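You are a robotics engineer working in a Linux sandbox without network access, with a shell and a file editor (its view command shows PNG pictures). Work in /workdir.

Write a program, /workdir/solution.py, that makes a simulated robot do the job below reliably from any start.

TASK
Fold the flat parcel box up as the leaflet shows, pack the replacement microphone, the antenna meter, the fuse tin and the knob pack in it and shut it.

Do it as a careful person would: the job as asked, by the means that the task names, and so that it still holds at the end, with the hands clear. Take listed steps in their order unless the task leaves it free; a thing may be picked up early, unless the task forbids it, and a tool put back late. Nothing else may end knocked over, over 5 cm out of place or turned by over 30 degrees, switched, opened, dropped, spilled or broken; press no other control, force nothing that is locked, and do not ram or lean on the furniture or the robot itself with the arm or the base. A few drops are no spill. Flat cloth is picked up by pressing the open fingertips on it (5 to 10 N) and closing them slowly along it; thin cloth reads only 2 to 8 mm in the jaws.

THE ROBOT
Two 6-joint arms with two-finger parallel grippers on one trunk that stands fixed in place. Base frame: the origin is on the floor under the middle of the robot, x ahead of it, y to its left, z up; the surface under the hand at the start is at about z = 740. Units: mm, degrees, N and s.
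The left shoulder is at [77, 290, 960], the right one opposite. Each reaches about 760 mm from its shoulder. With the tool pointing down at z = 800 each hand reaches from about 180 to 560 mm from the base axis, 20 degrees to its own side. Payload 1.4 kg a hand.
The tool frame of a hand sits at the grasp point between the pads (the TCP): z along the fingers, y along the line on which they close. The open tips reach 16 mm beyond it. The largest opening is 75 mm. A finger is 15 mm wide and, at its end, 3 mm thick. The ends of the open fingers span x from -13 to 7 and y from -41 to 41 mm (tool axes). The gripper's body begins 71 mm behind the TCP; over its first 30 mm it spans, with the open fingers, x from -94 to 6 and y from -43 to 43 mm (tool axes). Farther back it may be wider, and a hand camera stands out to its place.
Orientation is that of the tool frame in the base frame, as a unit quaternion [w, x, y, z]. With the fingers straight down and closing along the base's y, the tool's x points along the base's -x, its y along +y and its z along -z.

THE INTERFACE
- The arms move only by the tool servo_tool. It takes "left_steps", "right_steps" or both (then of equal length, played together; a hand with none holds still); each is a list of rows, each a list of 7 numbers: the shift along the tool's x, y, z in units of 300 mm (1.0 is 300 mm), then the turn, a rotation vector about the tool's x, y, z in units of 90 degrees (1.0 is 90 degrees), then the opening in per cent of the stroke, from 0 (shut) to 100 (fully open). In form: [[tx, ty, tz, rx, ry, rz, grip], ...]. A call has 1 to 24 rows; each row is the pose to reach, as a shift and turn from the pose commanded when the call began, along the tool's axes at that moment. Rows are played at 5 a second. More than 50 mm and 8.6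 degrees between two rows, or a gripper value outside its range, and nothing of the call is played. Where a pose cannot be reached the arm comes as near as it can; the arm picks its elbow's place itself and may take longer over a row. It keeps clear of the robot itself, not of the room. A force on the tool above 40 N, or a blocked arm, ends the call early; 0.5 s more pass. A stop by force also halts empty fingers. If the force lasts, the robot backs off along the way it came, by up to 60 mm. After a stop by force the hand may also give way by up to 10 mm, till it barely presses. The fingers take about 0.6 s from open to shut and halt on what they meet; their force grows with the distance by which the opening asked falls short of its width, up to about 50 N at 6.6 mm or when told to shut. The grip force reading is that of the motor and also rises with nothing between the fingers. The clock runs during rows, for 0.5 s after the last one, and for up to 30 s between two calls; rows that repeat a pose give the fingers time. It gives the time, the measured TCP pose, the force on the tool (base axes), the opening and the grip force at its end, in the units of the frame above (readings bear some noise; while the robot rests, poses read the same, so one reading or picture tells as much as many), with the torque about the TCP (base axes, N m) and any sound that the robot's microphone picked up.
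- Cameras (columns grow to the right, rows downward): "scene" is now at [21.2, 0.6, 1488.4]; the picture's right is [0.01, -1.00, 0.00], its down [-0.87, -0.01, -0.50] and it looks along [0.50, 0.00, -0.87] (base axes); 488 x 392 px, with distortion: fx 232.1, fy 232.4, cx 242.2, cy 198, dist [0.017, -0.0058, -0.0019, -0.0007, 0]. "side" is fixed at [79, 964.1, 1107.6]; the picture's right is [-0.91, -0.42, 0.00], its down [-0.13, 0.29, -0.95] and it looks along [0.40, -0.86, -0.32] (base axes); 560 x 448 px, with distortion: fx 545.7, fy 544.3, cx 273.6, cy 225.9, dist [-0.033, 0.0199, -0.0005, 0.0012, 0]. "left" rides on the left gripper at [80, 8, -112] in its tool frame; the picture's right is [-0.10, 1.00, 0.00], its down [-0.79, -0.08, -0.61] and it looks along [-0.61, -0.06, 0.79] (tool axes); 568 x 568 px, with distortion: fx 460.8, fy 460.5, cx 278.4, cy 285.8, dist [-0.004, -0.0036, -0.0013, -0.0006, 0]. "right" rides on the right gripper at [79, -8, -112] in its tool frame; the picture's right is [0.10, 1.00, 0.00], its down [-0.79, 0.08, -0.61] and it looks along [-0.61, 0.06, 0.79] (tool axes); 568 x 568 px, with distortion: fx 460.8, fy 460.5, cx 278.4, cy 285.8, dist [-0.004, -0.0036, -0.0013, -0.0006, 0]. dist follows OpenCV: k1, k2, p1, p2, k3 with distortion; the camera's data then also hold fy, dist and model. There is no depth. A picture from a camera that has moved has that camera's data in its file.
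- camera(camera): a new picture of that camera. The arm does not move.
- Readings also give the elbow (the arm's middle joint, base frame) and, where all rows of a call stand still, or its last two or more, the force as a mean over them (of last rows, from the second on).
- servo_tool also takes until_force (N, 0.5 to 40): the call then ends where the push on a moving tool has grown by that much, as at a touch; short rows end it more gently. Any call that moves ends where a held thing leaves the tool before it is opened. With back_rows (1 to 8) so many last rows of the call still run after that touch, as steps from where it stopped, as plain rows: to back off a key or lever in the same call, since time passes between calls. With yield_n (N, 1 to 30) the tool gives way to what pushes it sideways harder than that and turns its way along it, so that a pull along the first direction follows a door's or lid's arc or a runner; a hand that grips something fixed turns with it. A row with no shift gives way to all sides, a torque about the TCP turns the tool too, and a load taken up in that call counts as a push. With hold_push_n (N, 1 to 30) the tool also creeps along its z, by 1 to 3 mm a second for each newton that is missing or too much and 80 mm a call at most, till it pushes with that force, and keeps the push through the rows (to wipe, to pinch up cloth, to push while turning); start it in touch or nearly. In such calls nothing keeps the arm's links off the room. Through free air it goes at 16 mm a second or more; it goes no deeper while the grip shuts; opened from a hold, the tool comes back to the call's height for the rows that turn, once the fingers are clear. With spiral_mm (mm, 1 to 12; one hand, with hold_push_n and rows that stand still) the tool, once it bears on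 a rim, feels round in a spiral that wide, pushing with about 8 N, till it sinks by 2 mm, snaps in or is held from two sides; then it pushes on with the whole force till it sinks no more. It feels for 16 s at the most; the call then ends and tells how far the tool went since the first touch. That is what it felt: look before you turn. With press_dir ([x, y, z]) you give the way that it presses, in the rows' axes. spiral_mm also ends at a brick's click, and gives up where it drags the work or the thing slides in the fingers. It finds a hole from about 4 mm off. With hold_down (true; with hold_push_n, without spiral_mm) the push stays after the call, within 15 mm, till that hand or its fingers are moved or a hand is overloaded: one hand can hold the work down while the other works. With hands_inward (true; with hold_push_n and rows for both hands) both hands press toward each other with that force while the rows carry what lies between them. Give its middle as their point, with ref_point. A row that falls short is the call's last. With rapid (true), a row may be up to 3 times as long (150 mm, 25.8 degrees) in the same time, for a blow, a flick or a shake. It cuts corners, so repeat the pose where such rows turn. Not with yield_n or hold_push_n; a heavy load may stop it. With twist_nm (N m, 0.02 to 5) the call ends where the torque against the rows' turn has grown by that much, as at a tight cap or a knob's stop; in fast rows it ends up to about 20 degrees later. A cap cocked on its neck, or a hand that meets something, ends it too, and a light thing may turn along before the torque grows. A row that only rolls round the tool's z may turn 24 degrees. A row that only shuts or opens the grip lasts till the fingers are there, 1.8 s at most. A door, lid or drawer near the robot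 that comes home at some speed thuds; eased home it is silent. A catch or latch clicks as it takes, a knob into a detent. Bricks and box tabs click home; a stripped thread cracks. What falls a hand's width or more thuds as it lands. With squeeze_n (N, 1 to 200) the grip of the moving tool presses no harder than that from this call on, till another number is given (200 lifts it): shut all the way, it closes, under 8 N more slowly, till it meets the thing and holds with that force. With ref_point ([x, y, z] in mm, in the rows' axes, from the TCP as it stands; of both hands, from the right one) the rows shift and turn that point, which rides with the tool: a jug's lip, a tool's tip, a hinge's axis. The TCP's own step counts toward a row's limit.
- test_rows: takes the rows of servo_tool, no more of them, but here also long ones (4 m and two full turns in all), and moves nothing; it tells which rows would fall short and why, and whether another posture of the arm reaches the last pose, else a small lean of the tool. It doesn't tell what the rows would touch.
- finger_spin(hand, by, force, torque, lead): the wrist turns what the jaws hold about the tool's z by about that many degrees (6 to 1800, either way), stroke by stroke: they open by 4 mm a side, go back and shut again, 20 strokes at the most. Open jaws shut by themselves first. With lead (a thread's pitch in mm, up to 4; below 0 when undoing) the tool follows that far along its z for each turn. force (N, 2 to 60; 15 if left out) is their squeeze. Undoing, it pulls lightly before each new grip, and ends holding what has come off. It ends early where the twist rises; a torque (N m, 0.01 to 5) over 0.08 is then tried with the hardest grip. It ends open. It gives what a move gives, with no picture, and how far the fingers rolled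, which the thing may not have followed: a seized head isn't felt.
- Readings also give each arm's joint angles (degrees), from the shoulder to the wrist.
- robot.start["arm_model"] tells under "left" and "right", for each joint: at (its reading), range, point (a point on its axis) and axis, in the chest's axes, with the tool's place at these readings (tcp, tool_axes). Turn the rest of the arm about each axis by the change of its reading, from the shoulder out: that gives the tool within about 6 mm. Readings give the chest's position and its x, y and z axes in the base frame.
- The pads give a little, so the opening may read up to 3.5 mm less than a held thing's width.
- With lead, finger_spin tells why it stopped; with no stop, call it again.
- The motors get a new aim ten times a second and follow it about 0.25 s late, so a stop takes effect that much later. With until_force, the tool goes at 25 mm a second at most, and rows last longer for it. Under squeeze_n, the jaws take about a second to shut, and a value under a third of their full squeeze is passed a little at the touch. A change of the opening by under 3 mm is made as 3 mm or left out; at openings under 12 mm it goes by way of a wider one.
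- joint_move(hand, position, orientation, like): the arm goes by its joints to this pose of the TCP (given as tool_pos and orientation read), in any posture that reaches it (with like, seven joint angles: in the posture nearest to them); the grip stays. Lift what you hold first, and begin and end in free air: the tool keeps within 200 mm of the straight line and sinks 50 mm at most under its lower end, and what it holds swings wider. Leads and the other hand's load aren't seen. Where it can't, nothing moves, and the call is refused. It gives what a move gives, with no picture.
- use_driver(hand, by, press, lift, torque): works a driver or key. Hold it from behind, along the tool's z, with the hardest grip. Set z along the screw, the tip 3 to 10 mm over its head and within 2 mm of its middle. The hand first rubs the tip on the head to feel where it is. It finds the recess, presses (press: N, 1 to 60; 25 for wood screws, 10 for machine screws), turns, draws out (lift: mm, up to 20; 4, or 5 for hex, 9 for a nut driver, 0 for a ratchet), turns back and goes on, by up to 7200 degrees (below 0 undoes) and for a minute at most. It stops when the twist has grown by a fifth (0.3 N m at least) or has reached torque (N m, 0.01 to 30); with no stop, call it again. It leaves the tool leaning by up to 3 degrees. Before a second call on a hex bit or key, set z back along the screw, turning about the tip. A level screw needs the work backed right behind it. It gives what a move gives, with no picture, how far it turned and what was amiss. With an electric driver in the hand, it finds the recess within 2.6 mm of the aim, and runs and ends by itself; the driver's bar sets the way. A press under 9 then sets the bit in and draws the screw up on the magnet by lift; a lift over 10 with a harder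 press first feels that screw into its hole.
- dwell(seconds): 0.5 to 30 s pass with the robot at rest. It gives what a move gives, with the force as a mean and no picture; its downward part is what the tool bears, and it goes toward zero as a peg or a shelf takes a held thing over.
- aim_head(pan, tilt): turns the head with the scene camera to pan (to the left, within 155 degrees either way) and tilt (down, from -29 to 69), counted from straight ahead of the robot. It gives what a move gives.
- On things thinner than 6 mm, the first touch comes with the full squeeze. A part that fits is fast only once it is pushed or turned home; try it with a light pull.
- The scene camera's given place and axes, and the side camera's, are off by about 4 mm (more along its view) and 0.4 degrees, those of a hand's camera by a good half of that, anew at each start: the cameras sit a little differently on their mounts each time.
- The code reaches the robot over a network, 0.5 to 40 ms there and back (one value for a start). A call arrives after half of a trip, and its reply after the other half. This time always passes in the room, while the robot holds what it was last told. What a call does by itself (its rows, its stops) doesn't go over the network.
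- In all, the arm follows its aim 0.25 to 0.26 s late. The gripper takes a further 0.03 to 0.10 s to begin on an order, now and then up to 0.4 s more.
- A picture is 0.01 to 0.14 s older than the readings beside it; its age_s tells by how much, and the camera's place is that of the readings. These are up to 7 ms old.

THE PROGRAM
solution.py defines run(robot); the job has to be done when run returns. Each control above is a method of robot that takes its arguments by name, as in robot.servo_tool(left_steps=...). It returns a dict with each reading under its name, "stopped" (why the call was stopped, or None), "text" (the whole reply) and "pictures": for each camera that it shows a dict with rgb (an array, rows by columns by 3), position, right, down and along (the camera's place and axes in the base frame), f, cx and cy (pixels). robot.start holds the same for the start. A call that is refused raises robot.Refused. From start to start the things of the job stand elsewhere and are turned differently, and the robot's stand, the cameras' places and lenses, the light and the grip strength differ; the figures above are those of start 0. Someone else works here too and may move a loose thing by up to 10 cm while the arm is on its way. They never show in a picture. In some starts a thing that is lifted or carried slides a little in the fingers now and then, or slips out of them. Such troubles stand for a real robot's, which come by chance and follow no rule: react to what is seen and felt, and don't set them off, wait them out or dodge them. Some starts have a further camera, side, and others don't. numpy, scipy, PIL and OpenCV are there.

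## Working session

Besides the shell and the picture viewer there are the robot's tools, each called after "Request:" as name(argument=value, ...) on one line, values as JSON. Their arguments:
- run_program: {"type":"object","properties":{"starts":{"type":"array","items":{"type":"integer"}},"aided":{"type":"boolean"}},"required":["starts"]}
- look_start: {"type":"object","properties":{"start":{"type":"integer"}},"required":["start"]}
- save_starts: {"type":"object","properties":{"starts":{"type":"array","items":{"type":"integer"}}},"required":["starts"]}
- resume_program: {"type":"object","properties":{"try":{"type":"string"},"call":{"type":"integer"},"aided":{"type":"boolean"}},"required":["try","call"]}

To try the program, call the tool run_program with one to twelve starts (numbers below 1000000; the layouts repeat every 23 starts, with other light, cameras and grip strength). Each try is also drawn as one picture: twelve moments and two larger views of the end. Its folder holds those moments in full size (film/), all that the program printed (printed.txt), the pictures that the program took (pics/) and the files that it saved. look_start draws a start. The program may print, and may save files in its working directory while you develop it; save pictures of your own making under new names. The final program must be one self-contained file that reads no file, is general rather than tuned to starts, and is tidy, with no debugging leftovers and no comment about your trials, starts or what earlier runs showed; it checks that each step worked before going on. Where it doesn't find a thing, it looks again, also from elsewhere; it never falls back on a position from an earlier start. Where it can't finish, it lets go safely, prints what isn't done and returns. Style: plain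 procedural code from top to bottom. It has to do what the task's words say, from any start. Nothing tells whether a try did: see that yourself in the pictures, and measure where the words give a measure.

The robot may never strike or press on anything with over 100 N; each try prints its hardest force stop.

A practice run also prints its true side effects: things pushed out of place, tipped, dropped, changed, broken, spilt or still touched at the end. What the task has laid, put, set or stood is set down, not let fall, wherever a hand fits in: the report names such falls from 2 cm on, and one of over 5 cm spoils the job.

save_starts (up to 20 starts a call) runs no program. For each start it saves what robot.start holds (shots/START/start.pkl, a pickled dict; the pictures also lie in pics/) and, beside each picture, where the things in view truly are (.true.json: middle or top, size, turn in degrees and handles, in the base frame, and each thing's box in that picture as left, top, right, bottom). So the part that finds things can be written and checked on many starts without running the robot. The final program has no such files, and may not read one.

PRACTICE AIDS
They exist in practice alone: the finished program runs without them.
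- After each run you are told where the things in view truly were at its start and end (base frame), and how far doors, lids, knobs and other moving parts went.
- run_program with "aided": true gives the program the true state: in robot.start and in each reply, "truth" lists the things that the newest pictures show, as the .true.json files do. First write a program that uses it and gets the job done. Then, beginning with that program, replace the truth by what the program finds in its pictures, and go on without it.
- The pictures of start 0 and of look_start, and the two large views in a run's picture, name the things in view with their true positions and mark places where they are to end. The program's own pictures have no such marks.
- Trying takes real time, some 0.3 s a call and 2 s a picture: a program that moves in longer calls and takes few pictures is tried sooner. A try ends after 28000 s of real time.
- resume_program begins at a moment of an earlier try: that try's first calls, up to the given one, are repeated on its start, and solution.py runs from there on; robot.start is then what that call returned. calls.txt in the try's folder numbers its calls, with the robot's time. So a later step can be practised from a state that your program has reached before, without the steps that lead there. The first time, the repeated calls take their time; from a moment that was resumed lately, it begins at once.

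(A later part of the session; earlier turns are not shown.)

```bash
cd /workdir && ls && ls src dev runs && wc -l src/*.py && cat mk.sh && cat src/a_kin.py src/b_move.py
```

```text
__pycache__
arm.py
cal1.py
cal2.py
cal3.py
cal_views.pkl
ck
dev
fit7.pkl
geo.py
lib.py
mk.sh
mont.py
pics
runs
shots
solution.py
src
start0
t1.py
t2.py
t3.py
t4.py
t5.py
t6.py
t7.py
tab.py
v
dev:
base.py
e1.py
e10.py
e2.py
e3.py
e4.py
e5.py
e6.py
e7.py
e8.py
e9.py
mot.py
vis.py
x1.py
x2.py
x3.py
x4.py

runs:
003_start1
004_start1
005_start7
006_start7
007_start7
008_start12
008_start7
009_start7
010_start7
011_start7
012_start7
013_start7
014_start7
015_start1
015_start14
015_start19
015_start7
016_start7
017_start7

src:
a_kin.py
b_move.py
c_see.py
d_survey.py
dbg.py
e_fold.py
   85 src/a_kin.py
  159 src/b_move.py
  274 src/c_see.py
   90 src/d_survey.py
   50 src/dbg.py
   51 src/e_fold.py
  709 total
#!/bin/bash
cd /workdir; cat src/a_kin.py src/b_move.py src/c_see.py $(ls src/[d-z]_*.py 2>/dev/null) src/dbg.py "$@" > solution.py; python -m py_compile solution.py
"""Fold the flat parcel box, pack the four things in it and shut it."""
import cv2
import numpy as np
from scipy.ndimage import gaussian_filter, gaussian_filter1d, map_coordinates
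from scipy.optimize import least_squares
from scipy.spatial.transform import Rotation

# ---------------------------------------------------------------- geometry

X, Y, Z = np.eye(3)
DOWN = np.diag([-1., 1., -1.])
SIDE = {'left': 1, 'right': -1}
LIMITS = np.array([[-148, 173], [-88, 118], [2, 175], [-88, 88], [2, 178], [-118, 118]], float)
STIFFNESS = np.array([80., 80, 80, 10, 10, 10])      # N m per radian
FRICTION = np.array([.45, 1.3, .8, .75, .7, .8])     # degrees by which a joint trails its aim
BACKLASH = np.array([.17, 0, 0, .05, .1, .16])
TIP = np.array([.5, 0, 16])                          # middle of the finger ends, tool frame
HULL = np.array([[x, y * s, z] for s in (-1, 1) for x, y, z in
                 [(0, 41, 16), (-94, 62, -52), (7, 62, -52), (98, 26, -100), (-94, 43, -110)]], float)
TABLE = 740.


def unit(v):
    return np.asarray(v, float) / np.linalg.norm(v)


def turn(vector):
    """Rotation matrix of a rotation vector in degrees."""
    return cv2.Rodrigues(np.radians(np.asarray(vector, float)))[0]


def rot(axis, degrees):
    return turn(unit(axis) * degrees)


def turn_of(R):
    return np.degrees(Rotation.from_matrix(R).as_rotvec())


def frame(z, x):
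    """Tool axes with the fingers along z and the camera's side toward x."""
    z = unit(z)
    x = unit(x - z * np.dot(x, z))
    return np.array([x, np.cross(z, x), z]).T


def forward(hand, q):
    """TCP, tool axes, joint places and joint axes at the joint angles q."""
    s = SIDE[hand]
    R = rot(Z, -s * q[0])
    p1 = np.array([60., 300 * s, 960])
    p2 = p1 + R[:, 0] * 20
    axes = [-s * Z, R[:, 1], R[:, 1], R[:, 1]]
    R = R @ rot(Y, q[1])
    p3 = p2 + R[:, 2] * 264
    R = R @ rot(Y, q[2] - 90)
    p4 = p3 + R @ [245, 0, 60]
    R = R @ rot(Y, q[3] - 90)
    p5 = p4 - R[:, 2] * 74
    axes.append(s * R[:, 0])
    R = R @ rot(X, s * (q[4] - 90))
    axes.append(s * R[:, 2])
    R = R @ rot(Z, s * q[5])
    return p5 + R @ [-44, 0, -166.3], R @ DOWN, np.array([p1, p2, p3, p4, p5, p5]), np.array(axes)


def inverse(hand, p, R):
    """Joint angles for a tool pose, and the room left to the nearest limit (below 0: out of reach)."""
    s = SIDE[hand]
    wrist = p - 44 * R[:, 0] - 166.3 * R[:, 2] - [60, 300 * s, 960]
    azimuth = np.degrees(np.arctan2(wrist[1], wrist[0]))
    M = rot(Z, -azimuth) @ R @ DOWN
    lean = np.degrees(np.arcsin(np.clip(-M[1, 2], -1, 1)))
    pitch = np.degrees(np.arctan2(M[0, 2], M[2, 2]))
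    M = rot(X, -lean) @ rot(Y, -pitch) @ M
    r = np.hypot(wrist[0], wrist[1]) - 20 + 74 * np.sin(np.radians(pitch))
    z = wrist[2] + 74 * np.cos(np.radians(pitch))
    span, fore = np.hypot(r, z), np.hypot(245, 60)
    bend = np.arccos(np.clip((span ** 2 - 264 ** 2 - fore ** 2) / (2 * 264 * fore), -1, 1))
    q2 = np.degrees(np.arctan2(r, z) - np.arctan2(fore * np.sin(bend), 264 + fore * np.cos(bend)))
    q3 = np.degrees(bend + np.arctan2(60, 245))
    q = np.array([-s * azimuth, q2, q3, pitch + 180 - q2 - q3, 90 + s * lean,
                  s * np.degrees(np.arctan2(M[1, 0], M[0, 0]))])
    return q, min((q - LIMITS[:, 0]).min(), (LIMITS[:, 1] - q).min(), 258 + fore - span)


# ---------------------------------------------------------------- moving

S = {}       # the robot, its newest readings and what is known of the room
ARM = {}     # for each hand: its calibration and what it was last told


class GiveUp(Exception):
    pass


def call(name, **arguments):
    reply = getattr(S['robot'], name)(**arguments)
    S['read'] = {**S['read'], **reply}
    return reply


def motors(hand):
    return np.delete(np.array(S['read'][hand + '_joint angles'], float), 2)


def joints(hand):
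    return motors(hand) - BACKLASH * np.clip((ARM[hand]['told'] - motors(hand)) / .2, -1, 1)


def opening(hand):
    return S['read'][hand + '_opening']


def true_pose(hand, q):
    p, R = forward(hand, q + ARM[hand]['offset'])[:2]
    return p + ARM[hand]['shift'], R


def solve(hand, p, R):
    """Joint readings at which the tool truly has this pose, and the room to the limits."""
    q, room = inverse(hand, p - ARM[hand]['shift'], R)
    q = q - ARM[hand]['offset']
    return q, min(room + 4, (q - LIMITS[:, 0]).min(), (LIMITS[:, 1] - q).min())


def where(hand, point=TIP):
    p, R = true_pose(hand, joints(hand))
    return p + R @ point


def yielding(hand, q, force, point):
    """By how many degrees the soft joints must be overdriven to push with this force at a tool point."""
    p, R, places, axes = forward(hand, q)
    return np.degrees((np.cross(p + R @ point - places, force) * axes).sum(1) / 1000 / STIFFNESS)


def take_over(hand):
    """Start planning from where the arm stands."""
    q = motors(hand)
    ARM[hand].update(q=q, told=q, way=np.zeros(6), push=np.zeros(6))


def begin(robot):
    S.update(robot=robot, read=dict(robot.start))
    for hand in SIDE:
        ARM[hand] = dict(offset=np.zeros(6), shift=np.zeros(3), mount=np.zeros(6), grip=100.,
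                         lead=FRICTION.copy(), sag=np.zeros(6))
        take_over(hand)


def aim(hand, q, push, grip):
    """One row: the joint aims that bring the arm to q against its friction."""
    arm = ARM[hand]
    arm['way'] = np.clip(arm['way'] + (q - arm['q']) / .15, -1, 1)
    arm.update(q=q, push=push)
    told = q + arm['lead'] * arm['way'] + arm['sag'] + push
    return np.clip(told, LIMITS[:, 0] + .7, LIMITS[:, 1] - .7), grip


def plan(hand, stops, point=TIP, step=35., angle=7., gap=None, force=(0, 0, 0), rest=0):
    """Rows that carry a tool point in straight lines through stops, each a place and tool axes."""
    arm = ARM[hand]
    p0, R0 = true_pose(hand, arm['q'])
    p0, push0, poses = p0 + R0 @ point, arm['push'], []
    for p, R in stops:
        p, R = p0 if p is None else p, R0 if R is None else R
        spin = turn_of(R0.T @ R)
        n = int(np.ceil(max(np.linalg.norm(p - p0) / step, np.linalg.norm(spin) / angle, .5)))
        poses += [(p0 + (p - p0) * i / n, R0 @ turn(spin * i / n)) for i in range(1, n + 1)]
        p0, R0 = p, R
    path = [solve(hand, p - R @ point, R) for p, R in poses]
    if min(room for q, room in path) < -3:
        raise GiveUp('a pose is out of the %s arm\'s reach' % hand)
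    grip = arm['grip'] if gap is None else gap / .75
    rows = []
    for i, (q, room) in enumerate(path):
        share = min(1., (i + 1) / min(len(path), 3))
        push = push0 * (1 - share) + yielding(hand, q, np.array(force, float), point) * share
        rows.append(aim(hand, q, push, grip))
    return rows + rows[-1:] * rest


def play(plans, **options):
    """Play the rows of one hand or of both. Tells whether all of them ran."""
    queue = {hand: [] for hand in plans}
    last = {hand: ARM[hand]['told'] for hand in plans}
    for i in range(max(map(len, plans.values()))):
        rows = {hand: plans[hand][min(i, len(plans[hand]) - 1)] for hand in plans}
        pairs = [(forward(hand, last[hand]), forward(hand, rows[hand][0])) for hand in plans]
        n = int(max(max(np.linalg.norm(b[0] - a[0]) / 44, np.linalg.norm(turn_of(a[1].T @ b[1])) / 7.8)
                    for a, b in pairs)) + 1
        for hand, (q, grip) in rows.items():
            queue[hand] += [(last[hand] + (q - last[hand]) * j / n, grip) for j in range(1, n + 1)]
            last[hand] = q
    for first in range(0, max(map(len, queue.values())), 20):
        steps = {}
        for hand in plans:
            p0, R0 = forward(hand, ARM[hand]['told'])[:2]
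            steps[hand + '_steps'] = []
            for q, grip in queue[hand][first:first + 20]:
                p, R = forward(hand, q)[:2]
                row = [*R0.T @ (p - p0) / 300, *turn_of(R0.T @ R) / 90, np.clip(grip, 0, 100)]
                steps[hand + '_steps'].append([float(value) for value in row])
                ARM[hand].update(told=q, grip=grip)
        reply = call('servo_tool', **steps, **options)
        if reply['stopped'] or any('reach' in key for key in reply):
            for hand in plans:
                take_over(hand)
            return False
    return True


def move(hand, *stops, squeeze=None, **how):
    return play({hand: plan(hand, stops, **how)}, **({'squeeze_n': squeeze} if squeeze else {}))


def swing(hand, p, R, gap=None, point=TIP):
    """Go through free air by the joints."""
    arm = ARM[hand]
    start, (goal, room) = arm['q'], solve(hand, p - R @ point, R)
    if room < -3:
        raise GiveUp('a pose is out of the %s arm\'s reach' % hand)
    n = int(np.abs(goal - start).max() / 7) + 1
    grip = arm['grip'] if gap is None else gap / .75
    return play({hand: [aim(hand, start + (goal - start) * i / n, np.zeros(6), grip) for i in range(1, n + 1)]})


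def settle(hand, point=TIP, within=1.):
    """In free air, learn the joints' friction and sag till the arm stands where it should."""
    arm = ARM[hand]
    play({hand: [aim(hand, arm['q'], arm['push'], arm['grip'])]})
    for _ in range(4):
        p, R = true_pose(hand, arm['q'])
        miss = arm['q'] - joints(hand)
        if np.linalg.norm(p + R @ point - where(hand, point)) < within and np.abs(miss).max() < .45:
            break
        off = np.abs(miss) > [.09, .09, .09, .17, .17, .25]
        lesson = np.clip(miss, -.6, .6) * (np.abs(arm['way']) > .9) * off
        arm['lead'] = np.clip(arm['lead'] + lesson * arm['way'] / 2, .3 * FRICTION, 2 * FRICTION)
        arm['sag'] = np.clip(arm['sag'] + lesson / 2, -1.5, 1.5)
        arm['way'] = np.where(off, np.sign(miss), arm['way'])
        play({hand: [aim(hand, arm['q'], arm['push'], arm['grip'])] * 2})
```

```bash
cd /workdir && cat src/c_see.py src/d_survey.py src/e_fold.py src/dbg.py dev/x3.py dev/x4.py lib.py
```

```text
# ---------------------------------------------------------------- the box

def mirrored(half):
    return half + [(-u, v) for u, v in half[::-1]]


# Box frame: u away from the robot, v toward the lid, z up from the table.
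# Each panel: its parent, a point of its crease, the crease's axis and its outline on the flat blank.
PANELS = {
    'base': (None, None, None, mirrored([(96.5, -79), (96.5, 79)])),
    'front': ('base', (0, -79), (-1, 0), mirrored([(97, -140.2), (97, -79)])),
    'top': ('front', (0, -140.2), (-1, 0), mirrored([(93.7, -146.7), (93.7, -140.2)])),
    'inner': ('top', (0, -146.7), (-1, 0), mirrored(
        [(37, -205.5), (38, -208.5), (68, -208.5), (69, -205.5), (91, -205.5), (93.5, -146.7)])),
    'back': ('base', (0, 79), (1, 0), mirrored([(97, 79), (97, 140.2)])),
    'lid': ('back', (0, 140.2), (1, 0), mirrored([(91.5, 140.2), (91.5, 288.3)])),
    'flap': ('lid', (0, 288.3), (1, 0), mirrored([(87, 288.3), (76, 341.3)])),
}
for end, e in (('near', -1), ('far', 1)):
    PANELS[end + ' side'] = ('base', (96.5 * e, 0), (0, -e),
                             [(u * e, v) for u, v in [(96.5, -75.8), (157.6, -75.8), (157.6, 75.8), (96.5, 75.8)]])
    for wall, w in (('front', -1), ('back', 1)):
        PANELS['%s %s ear' % (end, wall)] = (end + ' side', (0, 75.8 * w), (w, 0), [
            (u * e, v * w) for u, v in [(99, 75.8), (155.5, 75.8), (155.5, 115), (145.5, 135.6), (99, 135.6)]])
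    PANELS[end + ' wing'] = ('lid', (91.5 * e, 0), (0, -e), [(u * e, v) for u, v in [
        (91.5, 146.5), (102, 148), (114, 156), (128, 174), (145, 204), (145, 261), (91.5, 282)]])
BLANK = np.array(mirrored([
    (0, -205.5), (37, -205.5), (38, -208.5), (68, -208.5), (69, -205.5), (91, -205.5), (93.7, -140.2),
    (97, -140.2), (97, -135.6), (145.5, -135.6), (155.5, -115), (155.5, -75.8), (157.6, -75.8), (157.6, 75.8),
    (155.5, 75.8), (155.5, 115), (145.5, 135.6), (97, 135.6), (97, 140.2), (91.5, 140.2), (91.5, 146.5),
    (102, 148), (114, 156), (128, 174), (145, 204), (145, 261), (91.5, 282), (91.5, 288.3), (87, 288.3),
    (76, 341.3), (0, 341.3)]))
CREASES = [[(-96, -79), (96, -79)], [(-96, 79), (96, 79)], [(-96, 140.2), (96, 140.2)], [(-90, 288.3), (90, 288.3)]]
for e in (-1, 1):
    CREASES += [[(96.5 * e, -76), (96.5 * e, 76)], [(91.5 * e, 150), (91.5 * e, 280)],
                [(36 * e, -71.4), (70 * e, -71.4)]]
    for w in (-1, 1):
        CREASES += [[(100 * e, 75.8 * w), (154 * e, 75.8 * w)], [(98.3 * e, 78 * w), (98.3 * e, 134 * w)]]
CARD = 2.7


def heading(pose=None):
    return rot(Z, (S['box'] if pose is None else pose)[2])


def way(u, v, z):
    return heading() @ [u, v, z]


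def to_room(points, pose=None):
    pose = S['box'] if pose is None else pose
    return np.asarray(points, float) @ heading(pose).T + [pose[0], pose[1], TABLE]


def place(u, v, z):
    return to_room([u, v, z])


def along_line(corners, step):
    """Points along a line of corners on the flat blank, with the normal to the right of each."""
    points, normals = [], []
    corners = np.asarray(corners, float)
    for a, b in zip(corners[:-1], corners[1:]):
        length = np.linalg.norm(b - a)
        for s in np.arange(3, length - 2.9, step) if length >= 8 else []:
            points.append([*a + (b - a) * s / length, CARD])
            normals.append([(b - a)[1] / length, -(b - a)[0] / length, 0])
    return np.array(points), np.array(normals)


# ---------------------------------------------------------------- cameras

NAILS = np.array([[5.9, -39.2, 15], [5.9, 39.2, 15]])      # the open fingers' corners that the camera sees


def hand_mount(hand, error):
    s = SIDE[hand]
    right = unit([-.098 * s, .995, 0])
    along = unit([-.6126, -.06 * s, .7882])
    return error[:3] + [80, 8 * s, -112.3], turn(error[3:]) @ np.array([right, np.cross(along, right), along]).T


def hand_camera(hand, q, arm=None):
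    """True place and axes of a hand's camera at the joint readings q."""
    arm = arm or ARM[hand]
    p, R = forward(hand, q + arm['offset'])[:2]
    spot, axes = hand_mount(hand, arm['mount'])
    return p + arm['shift'] + R @ spot, R @ axes


def nudged(camera, by):
    """A camera shifted and turned about a point near the fingertips."""
    p, C = camera
    R = turn(by[3:])
    return p + 140 * (C[:, 2] - R @ C[:, 2]) + by[:3], R @ C


def project(picture, points, camera=None):
    p, C = camera or picture['camera']
    local = (points - p) @ C
    depth = np.maximum(local[..., 2], 1.)
    x, y = np.clip(local[..., 0] / depth, -2, 2), np.clip(local[..., 1] / depth, -2, 2)
    k1, k2, p1, p2, k3 = picture['dist']
    r2 = x * x + y * y
    bulge = 1 + r2 * (k1 + r2 * (k2 + r2 * k3))
    return np.stack([picture['f'] * (x * bulge + 2 * p1 * x * y + p2 * (r2 + 2 * x * x)) + picture['cx'],
                     picture['fy'] * (y * bulge + p1 * (r2 + 2 * y * y) + 2 * p2 * x * y) + picture['cy']], -1)


def prepare(picture, name, q=None):
    rgb = gaussian_filter(picture['rgb'].astype(np.float32), (.8, .8, 0))
    light = rgb.mean(-1)
    picture = dict(picture, name=name, q=q, smooth=rgb, light=np.log(light + 5),
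                   brown=(rgb[..., 0] - rgb[..., 2]) / (light + 15))
    if name in SIDE:
        dark = cv2.morphologyEx((rgb.max(-1) < 52).astype(np.uint8), cv2.MORPH_OPEN, np.ones((7, 7)))
        picture.update(camera=hand_camera(name, q), hidden=cv2.dilate(dark, np.ones((9, 9))))
    else:
        axes = np.array([picture['right'], picture['down'], picture['along']]).T
        picture.update(camera=(np.array(picture['position']), axes), hidden=np.zeros(light.shape, np.uint8))
    return picture


def photo(name):
    picture = call('camera', camera=name)['pictures'][name]
    return prepare(picture, name, joints(name) if name in SIDE else None)


def sample(image, pixels):
    return map_coordinates(image, [pixels[..., 1], pixels[..., 0]], order=1, mode='nearest')


def in_view(picture, pixels, border=6):
    return ((pixels > border) & (pixels < np.array(picture['light'].shape[::-1]) - 1 - border)).all(-1)


def card_mask(picture):
    """+1 where the picture shows card, -1 where it shows something else, 0 where the fingers hide it."""
    return np.where(picture['hidden'] > 0, 0, np.where(picture['brown'] > .33, 1, -1)).astype(np.float32)


def overhead(picture, image, xs, ys, height=0.):
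    """An image redrawn as seen from above, one pixel for each of the places xs by ys."""
    grid = np.stack(np.meshgrid(xs, ys, [TABLE + height], indexing='ij'), -1)[:, :, 0]
    pixels = project(picture, grid).astype(np.float32)
    return cv2.remap(image, pixels[..., 0], pixels[..., 1], cv2.INTER_LINEAR)


def match_blank(picture, yaws):
    """The pose at which the blank's outline best covers the card in a picture, and the share covered."""
    xs, ys = np.arange(-300, 1200, 4.), np.arange(-900, 1300, 4.)
    seen = overhead(picture, card_mask(picture), xs, ys, CARD)
    best = (-np.inf, None)
    for yaw in yaws:
        shape = np.zeros((191, 191), np.uint8)
        corners = (BLANK @ rot(Z, yaw)[:2, :2].T)[:, ::-1] / 4 + 95
        cv2.fillPoly(shape, [np.round(corners).astype(np.int32)], 1)
        pattern = 2. * shape - cv2.dilate(shape, np.ones((11, 11)))
        score = cv2.matchTemplate(seen, pattern.astype(np.float32), cv2.TM_CCORR) / shape.sum()
        i, j = np.unravel_index(score.argmax(), score.shape)
        best = max(best, (score[i, j], (xs[i + 95], ys[j + 95], yaw)), key=lambda pair: pair[0])
    return np.array(best[1], float), best[0]


def find_marks(picture, camera, points, normals, reach, line):
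    """Search across the blank's rim (or, with line, its creases) for where the picture shows it."""
    at = project(picture, points, camera)
    tangent = project(picture, points + np.cross(Z, normals), camera) - at
    tangent /= np.linalg.norm(tangent, axis=1, keepdims=True) + 1e-9
    across = tangent[:, ::-1] * [1, -1]
    across *= np.sign(((project(picture, points + normals, camera) - at) * across).sum(1, keepdims=True))
    s = np.arange(-reach - 6, reach + 6.1, .5)
    strip = (at[:, None, None] + across[:, None, None] * s[:, None, None]
             + tangent[:, None, None] * np.arange(-3, 3.1, 1.5)[:, None])
    if line:
        strength = gaussian_filter1d(sample(picture['light'], strip).mean(-1), 5, order=2) / .0003
    else:
        card = picture['brown'] * np.exp(picture['light'] / 2)
        strength = -gaussian_filter1d(sample(card, strip).mean(-1), 2, order=1) / .12
    strength[sample(picture['hidden'], strip).any(-1)] = 0
    strength[:, :12] = strength[:, -12:] = 0
    k = (strength * np.exp(-.5 * (s / reach) ** 2)).argmax(1)
    before, peak, after = (strength[np.arange(len(k)), k + i] for i in (-1, 0, 1))
    good = in_view(picture, at) & (peak > 1) & (np.minimum(before, after) > 0)
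    shift = s[k] + np.clip((after - before) / np.maximum(2 * peak - before - after, 1e-6), -2, 2) / 4
    return good, at + across * shift[:, None], across * (.6 if line else 1)


def blank_marks(picture, camera, pose, reach):
    """Points of the flat blank, the pixels where they are seen and the direction in which that is known."""
    groups = [along_line(BLANK, 4)]
    if reach <= 12 and picture['name'] in SIDE:
        groups.append([np.vstack(part) for part in zip(*(along_line(line, 6) for line in CREASES))])
    found = []
    for line, (points, normals) in enumerate(groups):
        good, pixels, across = find_marks(picture, camera, to_room(points, pose), normals @ heading(pose).T, reach, line)
        found.append((points[good], pixels[good], across[good]))
    return [np.vstack(part) for part in zip(*found)]


def misfit(picture, camera, pose, marks):
    points, pixels, across = marks
    return ((project(picture, to_room(points, pose), camera) - pixels) * across).sum(1)


def fit_view(picture, pose):
    """Marks of the flat blank in a hand's picture whose camera may be some degrees off, or None."""
    weights = cv2.resize(card_mask(picture), None, fx=.25, fy=.25, interpolation=cv2.INTER_AREA)
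    rim = to_room(along_line(BLANK, 4)[0], pose)
    trials = []
    for spin in range(-9, 10, 3):
        camera = nudged(picture['camera'], np.r_[0, 0, 0, picture['camera'][1][:, 2] * spin])
        shape = np.zeros(np.array(weights.shape) + 48, np.uint8)
        cv2.fillPoly(shape, [np.round(project(picture, rim, camera) / 4 + 24).astype(np.int32)], 1)
        score = cv2.matchTemplate(shape.astype(np.float32), weights, cv2.TM_CCORR)
        trials.append((score.max(), spin, np.array(np.unravel_index(score.argmax(), score.shape)) - 24))
    _, spin, shift = max(trials, key=lambda trial: trial[0])
    p, C = picture['camera']
    tilt = C @ [-np.degrees(4 * shift[0] / picture['f']), np.degrees(4 * shift[1] / picture['f']), spin]
    by = np.r_[140 * (turn(tilt) @ C[:, 2] - C[:, 2]), tilt]
    for reach in (24, 16, 12, 8, 5, 4):
        marks = blank_marks(picture, nudged(picture['camera'], by), pose, reach)
        by = least_squares(lambda x: np.r_[misfit(picture, nudged(picture['camera'], x), pose, marks),
                                           x[:3] / 10, x[3:] / 4],
                           by, loss='cauchy', f_scale=max(.7, reach / 6)).x
    errors = np.abs(misfit(picture, nudged(picture['camera'], by), pose, marks))
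    return marks if len(errors) > 90 and np.median(errors) < .5 else None


def find_nails(hand, pictures):
    """The pixels of the open fingers' corners, from several pictures with changing background."""
    if len(pictures) < 4:
        return None
    light = np.percentile([picture['smooth'].mean(-1) for picture in pictures], 70, axis=0)
    seen = []
    for x, y in project(pictures[0], NAILS, hand_mount(hand, np.zeros(6))).astype(int):
        patch = cv2.resize(light[y - 30:y + 40, x - 30:x + 30], None, fx=4, fy=4, interpolation=cv2.INTER_CUBIC)
        dark, bright = np.percentile(patch, 5), np.median(patch[:20])
        rows, columns = np.nonzero(patch < (dark + bright) / 2)
        if bright < 2 * dark or rows.min() < 8:
            return None
        top = rows <= rows.min() + 10
        seen.append([x - 30.4 + columns[top].mean() / 4, y - 30.4 + rows.min() / 4])
    return hand, pictures[0], np.array(seen)


def calibrate(hands, views):
    """Fit the joints' offsets, the arms' places, the cameras' mounts and the blank's pose to the views."""
    spread = np.r_[[1.] * 3, [3.] * 3, 12, 2.5, 8, [1.5] * 3, [.25] * 3]

    nails = [find_nails(hand, [picture for picture, marks in views if picture['name'] == hand]) for hand in hands]
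    nails = [found for found in nails if found]

    def unpack(x):
        return {hand: dict(offset=y[:6], shift=y[6:9], mount=y[9:])
                for hand, y in zip(hands, x[3:].reshape(-1, 15))}

    def errors(x):
        arms = unpack(x)
        parts = [misfit(picture, hand_camera(picture['name'], picture['q'], arms[picture['name']]), x[:3], marks)
                 for picture, marks in views if picture['name'] in hands]
        parts += [8 * (project(picture, NAILS, hand_mount(hand, arms[hand]['mount'])) - seen).ravel()
                  for hand, picture, seen in nails]
        known = np.r_[(x[:3] - S['first seen']) / [6, 6, 1], (x[3:].reshape(-1, 15) / spread).ravel()]
        return np.r_[np.concatenate(parts) / 8, known]

    x = np.r_[S['box'], np.concatenate([ARM[hand][key] for hand in hands for key in ('offset', 'shift', 'mount')])]
    x = least_squares(errors, x, loss='soft_l1').x
    S['box'] = x[:3]
    for hand, values in unpack(x).items():
        ARM[hand].update(values)
    return np.median(np.abs(errors(x))) * 8


# ---------------------------------------------------------------- looking round

def leaning(hand, p, spin=0., pitch=0., roll=0.):
    """Tool axes at p: pointing down, pitched away from the shoulder, rolled and spun about the fingers."""
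    azimuth = np.degrees(np.arctan2(p[1] - 300 * SIDE[hand], p[0] - 60))
    return rot(Z, azimuth) @ rot(Y, -pitch) @ rot(X, roll) @ rot(Z, spin) @ DOWN


def park(hand):
    p = np.array([250., 470 * SIDE[hand], 920])
    swing(hand, p, leaning(hand, p), 75)


def viewpoint(hand, target, spin, pitch, roll, distance, clearance):
    """A reachable tool pose, clear of the table and the robot, from which the hand's camera sees the target."""
    for more in (0, 10, 20, 30, 40, -10):
        R = leaning(hand, target, spin, pitch + more, roll)
        for back in range(distance, distance + 130, 20):
            p = target - R @ (unit([-.42, 0, .91]) * back + [80, 0, -112])
            hull = HULL @ R.T + p
            clear = hull[:, 2].min() > TABLE + clearance and ((hull[:, 0] > 190) | (hull[:, 2] > 930)).all()
            if clear and solve(hand, p, R)[1] > 6:
                return p + R @ TIP, R
    return None


def go_over(hand, p, R, gap=None, height=60):
    """Swing to a pose in free air, first rising as far as is needed to keep that height on the way."""
    for _ in range(8):
        start, goal = ARM[hand]['q'], solve(hand, p - R @ TIP, R)[0]
        poses = [true_pose(hand, start + (goal - start) * share) for share in np.linspace(0, 1, 9)]
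        lows = [(HULL @ axes.T + at)[:, 2].min() for at, axes in poses]
        if min(lows) > min(TABLE + height, lows[-1] - 5):
            break
        at, axes = poses[0]
        if solve(hand, at + 25 * Z, axes)[1] < 1:
            break
        move(hand, (at + axes @ TIP + 25 * Z, axes))
    return swing(hand, p, R, gap)


def find_blank():
    for pan in (15, 35, -5):
        call('aim_head', pan=pan, tilt=62)
        picture = photo('scene')
        pose, share = match_blank(picture, range(-90, 91, 3))
        if share > .5:
            for reach in (4, 3, 2):
                marks = blank_marks(picture, picture['camera'], pose, reach)
                pose = least_squares(lambda x: misfit(picture, picture['camera'], x, marks), pose,
                                     loss='cauchy', f_scale=.4).x
            S['box'] = S['first seen'] = pose
            return picture
    raise GiveUp('the flat box was not found')


VIEWS = {       # place looked at (u, v), then spin, pitch and roll of the hand
    'left': [(-40, 130, 0, 0, 0), (30, 140, -80, 0, 0), (-60, -70, -80, -20, 0), (40, -110, 0, 20, -25),
             (-40, -110, 80, 0, 0), (40, 110, 80, 35, 0), (40, 120, 0, 15, 25), (0, -120, 0, 0, 0),
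             (0, 200, 40, 10, 0), (-20, -100, -40, 10, 0)],
    'right': [(0, -140, 0, 0, 0), (-40, -120, 75, 20, 0), (0, -90, 0, 45, 20), (30, -120, -75, 20, 0),
              (0, -120, 0, 25, -25), (-30, -110, 40, 45, -15), (-20, -130, -40, 10, 0), (0, -100, -30, 40, 0),
              (20, -130, 30, 15, 15)],
}


def learn_arms():
    """The readings are some degrees off: find the true joint angles from pictures of the flat blank."""
    views, done = [], []
    for hand in SIDE:
        count = 0
        for u, v, *angles in VIEWS[hand]:
            pose = viewpoint(hand, place(u, v, 0), *angles, 250, 60)
            if pose is None or count == 7:
                continue
            go_over(hand, *pose, 75)
            settle(hand, within=3)
            picture = photo(hand)
            marks = fit_view(picture, S['box'])
            if marks:
                views.append((picture, marks))
                count += 1
                error = calibrate(done + [hand], views)
        if count < 4 or error > 2:
            raise GiveUp('the %s arm could not be calibrated' % hand)
        print(hand, count, error)
        done.append(hand)
        park(hand)


# ---------------------------------------------------------------- folding

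def reachable(hand, p, R, point=TIP, room=2.):
    return solve(hand, p - R @ point, R)[1] > room


def pinch_and_roll(hand, crease, out, side, length, now, goal, squeeze=10, press=11):
    """Press one fingertip beside a crease, close the other on the panel's edge and roll the hand inward.
    crease: a point of it; out: the level direction to the panel's edge; side: where the camera goes."""
    upright, axis = frame(-Z, side), np.cross(out, Z)
    inward = -np.sign(upright[:, 1] @ out) * Y / 2
    axes = lambda roll: rot(axis, roll) @ upright
    finger = lambda gap: TIP + inward * gap
    foot = crease - 6 * out
    gap = min(75., 6 + length * np.cos(np.radians(now)) + 8 + now / 4)
    start = -np.degrees(np.arcsin(3 / gap)) if now < 20 else 0
    move(hand, (foot + 10 * Z, axes(start)), point=finger(gap), gap=gap, step=15)
    settle(hand, finger(gap))
    st(hand, 'hover', finger(gap))
    move(hand, (foot + 2 * Z, None), point=finger(gap), step=4)
    move(hand, (None, None), force=(0, 0, -3), point=finger(gap - 20))
    foot[2] = where(hand, finger(gap))[2]
    st(hand, 'touch', finger(gap))
    width = 6 + length * np.cos(np.radians(now))
    hold = dict(force=(0, 0, -press))
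    move(hand, (foot, None), point=finger(gap), **hold)
    st(hand, 'press', finger(gap))
    move(hand, (foot, None), point=finger(width), gap=0, squeeze=squeeze, rest=6, **hold)
    st(hand, 'sq', finger(opening(hand)))
    roll = start
    while True:
        gap = opening(hand)
        inset = (crease - where(hand, finger(gap))) @ out
        angle = roll + np.degrees(np.arccos(np.clip((gap - inset * np.cos(np.radians(roll))) / length, -1, 1)))
        st(hand, 'roll %d est %d' % (roll, angle), finger(gap))
        if gap < 8:
            angle = roll + 90
        more = min(8, goal - tang(S['name']))
        if more < 1.5 or roll > 46 or not reachable(hand, foot, axes(roll + more), finger(gap)):
            break
        roll += more
        move(hand, (foot, axes(roll)), point=finger(gap), angle=2, **hold)
    move(hand, (foot, axes(max(roll - 15, -10))), point=finger(gap), angle=3, **hold)
    st(hand, 'back', finger(opening(hand)))
    gap = opening(hand)
    wide = min(75, gap + 20)
    move(hand, (foot + 5 * Z, None), point=finger(gap))
    move(hand, (foot + 5 * Z - 4 * out, None), point=finger(wide), gap=wide, rest=2)
    st(hand, 'open', finger(wide))


# ---- dev helpers
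import pickle, os, time, sys
np.set_printoptions(precision=1, suppress=True, linewidth=200)
LOG = []; CALLS = []; TRUTH = {}
START = int(os.getcwd().split('start')[-1].split('_')[0]) if 'start' in os.getcwd() else -1
_call = call
def call(name, **a):
    r = _call(name, **a); S['n'] = S.get('n', 0) + 1
    for t in r.get('truth', []): TRUTH[t['name'].replace('flat parcel box', '').strip() or 'box'] = dict(t, at=S['n'])
    if name == 'servo_tool':
        CALLS.append({h: (ARM[h]['told'], ARM[h]['q'], ARM[h]['way'], joints(h), r[h + '_wrist_force'], r[h + '_moment'], ARM[h]['push']) for h in SIDE})
    extra = [(k, v) for k, v in r.items() if not any(w in k for w in ('tool_pos', 'orientation', 'force', 'moment', 'opening', 'joint', 'elbow', 'chest', 'head', 'truth', 'pictures', 'text', 'stopped', 'taken', 'so far')) and k != 't']
    if extra or r['stopped']: print('  NOTE', S['n'], r['stopped'], extra)
    if name == 'camera':
        c = a['camera']
        if c in r['pictures']: LOG.append(dict(n=S['n'], cam=c, pic=r['pictures'][c], q={h: joints(h) for h in SIDE}, op={h: opening(h) for h in SIDE}, arm=pickle.loads(pickle.dumps(ARM)), truth=dict(TRUTH), tag=S.get('tag'), box=pickle.loads(pickle.dumps(S.get('box')))))
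    return r
def dump():
    pickle.dump(LOG, open('log.pkl', 'wb')); pickle.dump(CALLS, open('calls.pkl', 'wb'))
def mark(name):
    pickle.dump(({k: v for k, v in S.items() if k != 'robot'}, ARM, TRUTH), open('ck_%s.pkl' % name, 'wb')); print('MARK', name, 'call', S['n'], 't', S['read']['t'])
def restore(robot, path):
    s, a, t = pickle.load(open(path, 'rb')); S.update(s); ARM.update(a); TRUTH.update(t); S['robot'] = robot
def ang():
    s = ' '.join(''.join(w[0] for w in k.split()).upper() + '=%d' % t['now'] + ('' if t['at'] == S['n'] else '?') for k, t in sorted(TRUTH.items()) if abs(t.get('now', 0)) > .5)
    if 'box' in TRUTH:
        t = TRUTH['box']; s += ' box %s %d %d' % (np.round(t['centre']).astype(int).tolist(), t['yaw'], t['tilt'])
    return s
def st(h, tag='', point=TIP):
    c, B = place(0, 0, 0), heading()
    p, R = true_pose(h, joints(h)); w, Rw = true_pose(h, ARM[h]['q']); r = S['read']
    print(f"[{S['n']}] {tag} {h[0]}", B.T @ (p + R @ point - c), 'e', B.T @ (p + R @ point - w - Rw @ point), 'r', B.T @ turn_of(R @ Rw.T), 'F', np.round(B.T @ r[h + '_wrist_force']).astype(int), 'op', r[h + '_opening'], r[h + '_gripper_force'], ang())
def peek(tag=None):
    S['tag'] = tag
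    try: call('camera', camera='side')
    except Exception: call('camera', camera='scene')
    S['tag'] = None
def true_box():
    P = {'left side': (-96.5, 0), 'right side': (96.5, 0), 'front wall': (0, -79), 'back wall': (0, 79)}
    n = TRUTH['box']['at']
    A = [(0, 0)] + [P[k] for k in P if k in TRUTH and TRUTH[k]['at'] == n]; B = [TRUTH['box']['centre'][:2]] + [TRUTH[k]['pivot'][:2] for k in P if k in TRUTH and TRUTH[k]['at'] == n]
    A = np.array(A, float); B = np.array(B, float)
    return least_squares(lambda x: np.r_[(A @ rot(Z, x[2])[:2, :2].T + x[:2] - B).ravel(), x[2] - TRUTH['box']['yaw']], np.r_[B[0], TRUTH['box']['yaw']]).x
def oracle(first=False):
    peek(); t = true_box()
    if first: S['tie'] = (S['box'].copy(), t)
    a, b = S['tie']
    S['box'] = np.r_[a[:2] + rot(Z, a[2] - b[2])[:2, :2] @ (t - b)[:2], t[2] + a[2] - b[2]]
def tang(k): return TRUTH[k]['now']
def run(robot):
    begin(robot); S['n'] = 0
    for h in SIDE: park(h)
    find_blank(); learn_arms(); oracle(True)
    for i in range(2):
        drag_blank([385, 200, 0]); st('left'); oracle(); print(S['box'])
    mark('drag')
    h = 'left'; n = way(-1, 0, 0); t = way(0, 1, 0); O = place(-96.5, 20, 0)
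    R0 = frame(-Z, t); sg = np.sign(R0[:, 1] @ n); ax = np.cross(n, Z)
    Rw = lambda a: rot(ax, a) @ R0
    inner = lambda g: TIP - sg * Y * g / 2
    A = O - 7 * n
    go_over(h, A + 37.5 * n + 50 * Z, Rw(-2), 75); move(h, (A + 12 * Z, Rw(-2)), point=inner(75)); settle(h); st(h, 'hover', inner(75))
    move(h, (A + 2 * Z, Rw(-2.3)), point=inner(75), step=4); move(h, (None, None), force=(0, 0, -15), rest=1); st(h, 'press', inner(75))
    move(h, (A + 2 * Z, Rw(-2.3)), point=inner(69), gap=0, squeeze=10, force=(0, 0, -15), rest=5); st(h, 'sq', inner(opening(h)))
    g = opening(h)
    for a in (3, 9, 15, 21, 27, 33, 39, 45):
        move(h, (A + 2 * Z, Rw(a)), point=inner(g), angle=1.5, force=(0, 0, -15)); st(h, a, inner(opening(h)))
        if opening(h) < 50: break
    peek()
    move(h, (where(h, inner(opening(h))) + 4 * Z, None), point=inner(opening(h)))
    move(h, (A + 8 * Z, Rw(a / 2)), point=inner(75), gap=75, rest=2); st(h, 'open', inner(75))
    mark('p1'); dump()
def run(robot):
    begin(robot); restore(robot, '/workdir/runs/016_start7/ck_drag.pkl')
    h = 'left'; S['name'] = 'left side'
    go_over(h, place(-128, 20, 50), frame(-Z, way(0, 1, 0)), 75)
    for i in range(4):
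        now = tang('left side')
        if now > 85: break
        pinch_and_roll(h, place(-96.5, 20, 0), way(-1, 0, 0), way(0, 1, 0), 61, now, 105)
        oracle()
    move(h, (where(h) + 80 * Z, None)); st(h)
    mark('near'); dump()
import glob
exec(''.join(open(f).read() for f in sorted(glob.glob('/workdir/src/[a-z]_*.py'))))
import pickle,json,time,sys
from PIL import Image
np.set_printoptions(precision=2,suppress=True,linewidth=200)
def load(l):
    ARM.update(l['arm']); S['box']=l['box']
    return prepare(l['pic'],l['cam'],l['q'].get(l['cam']))
```

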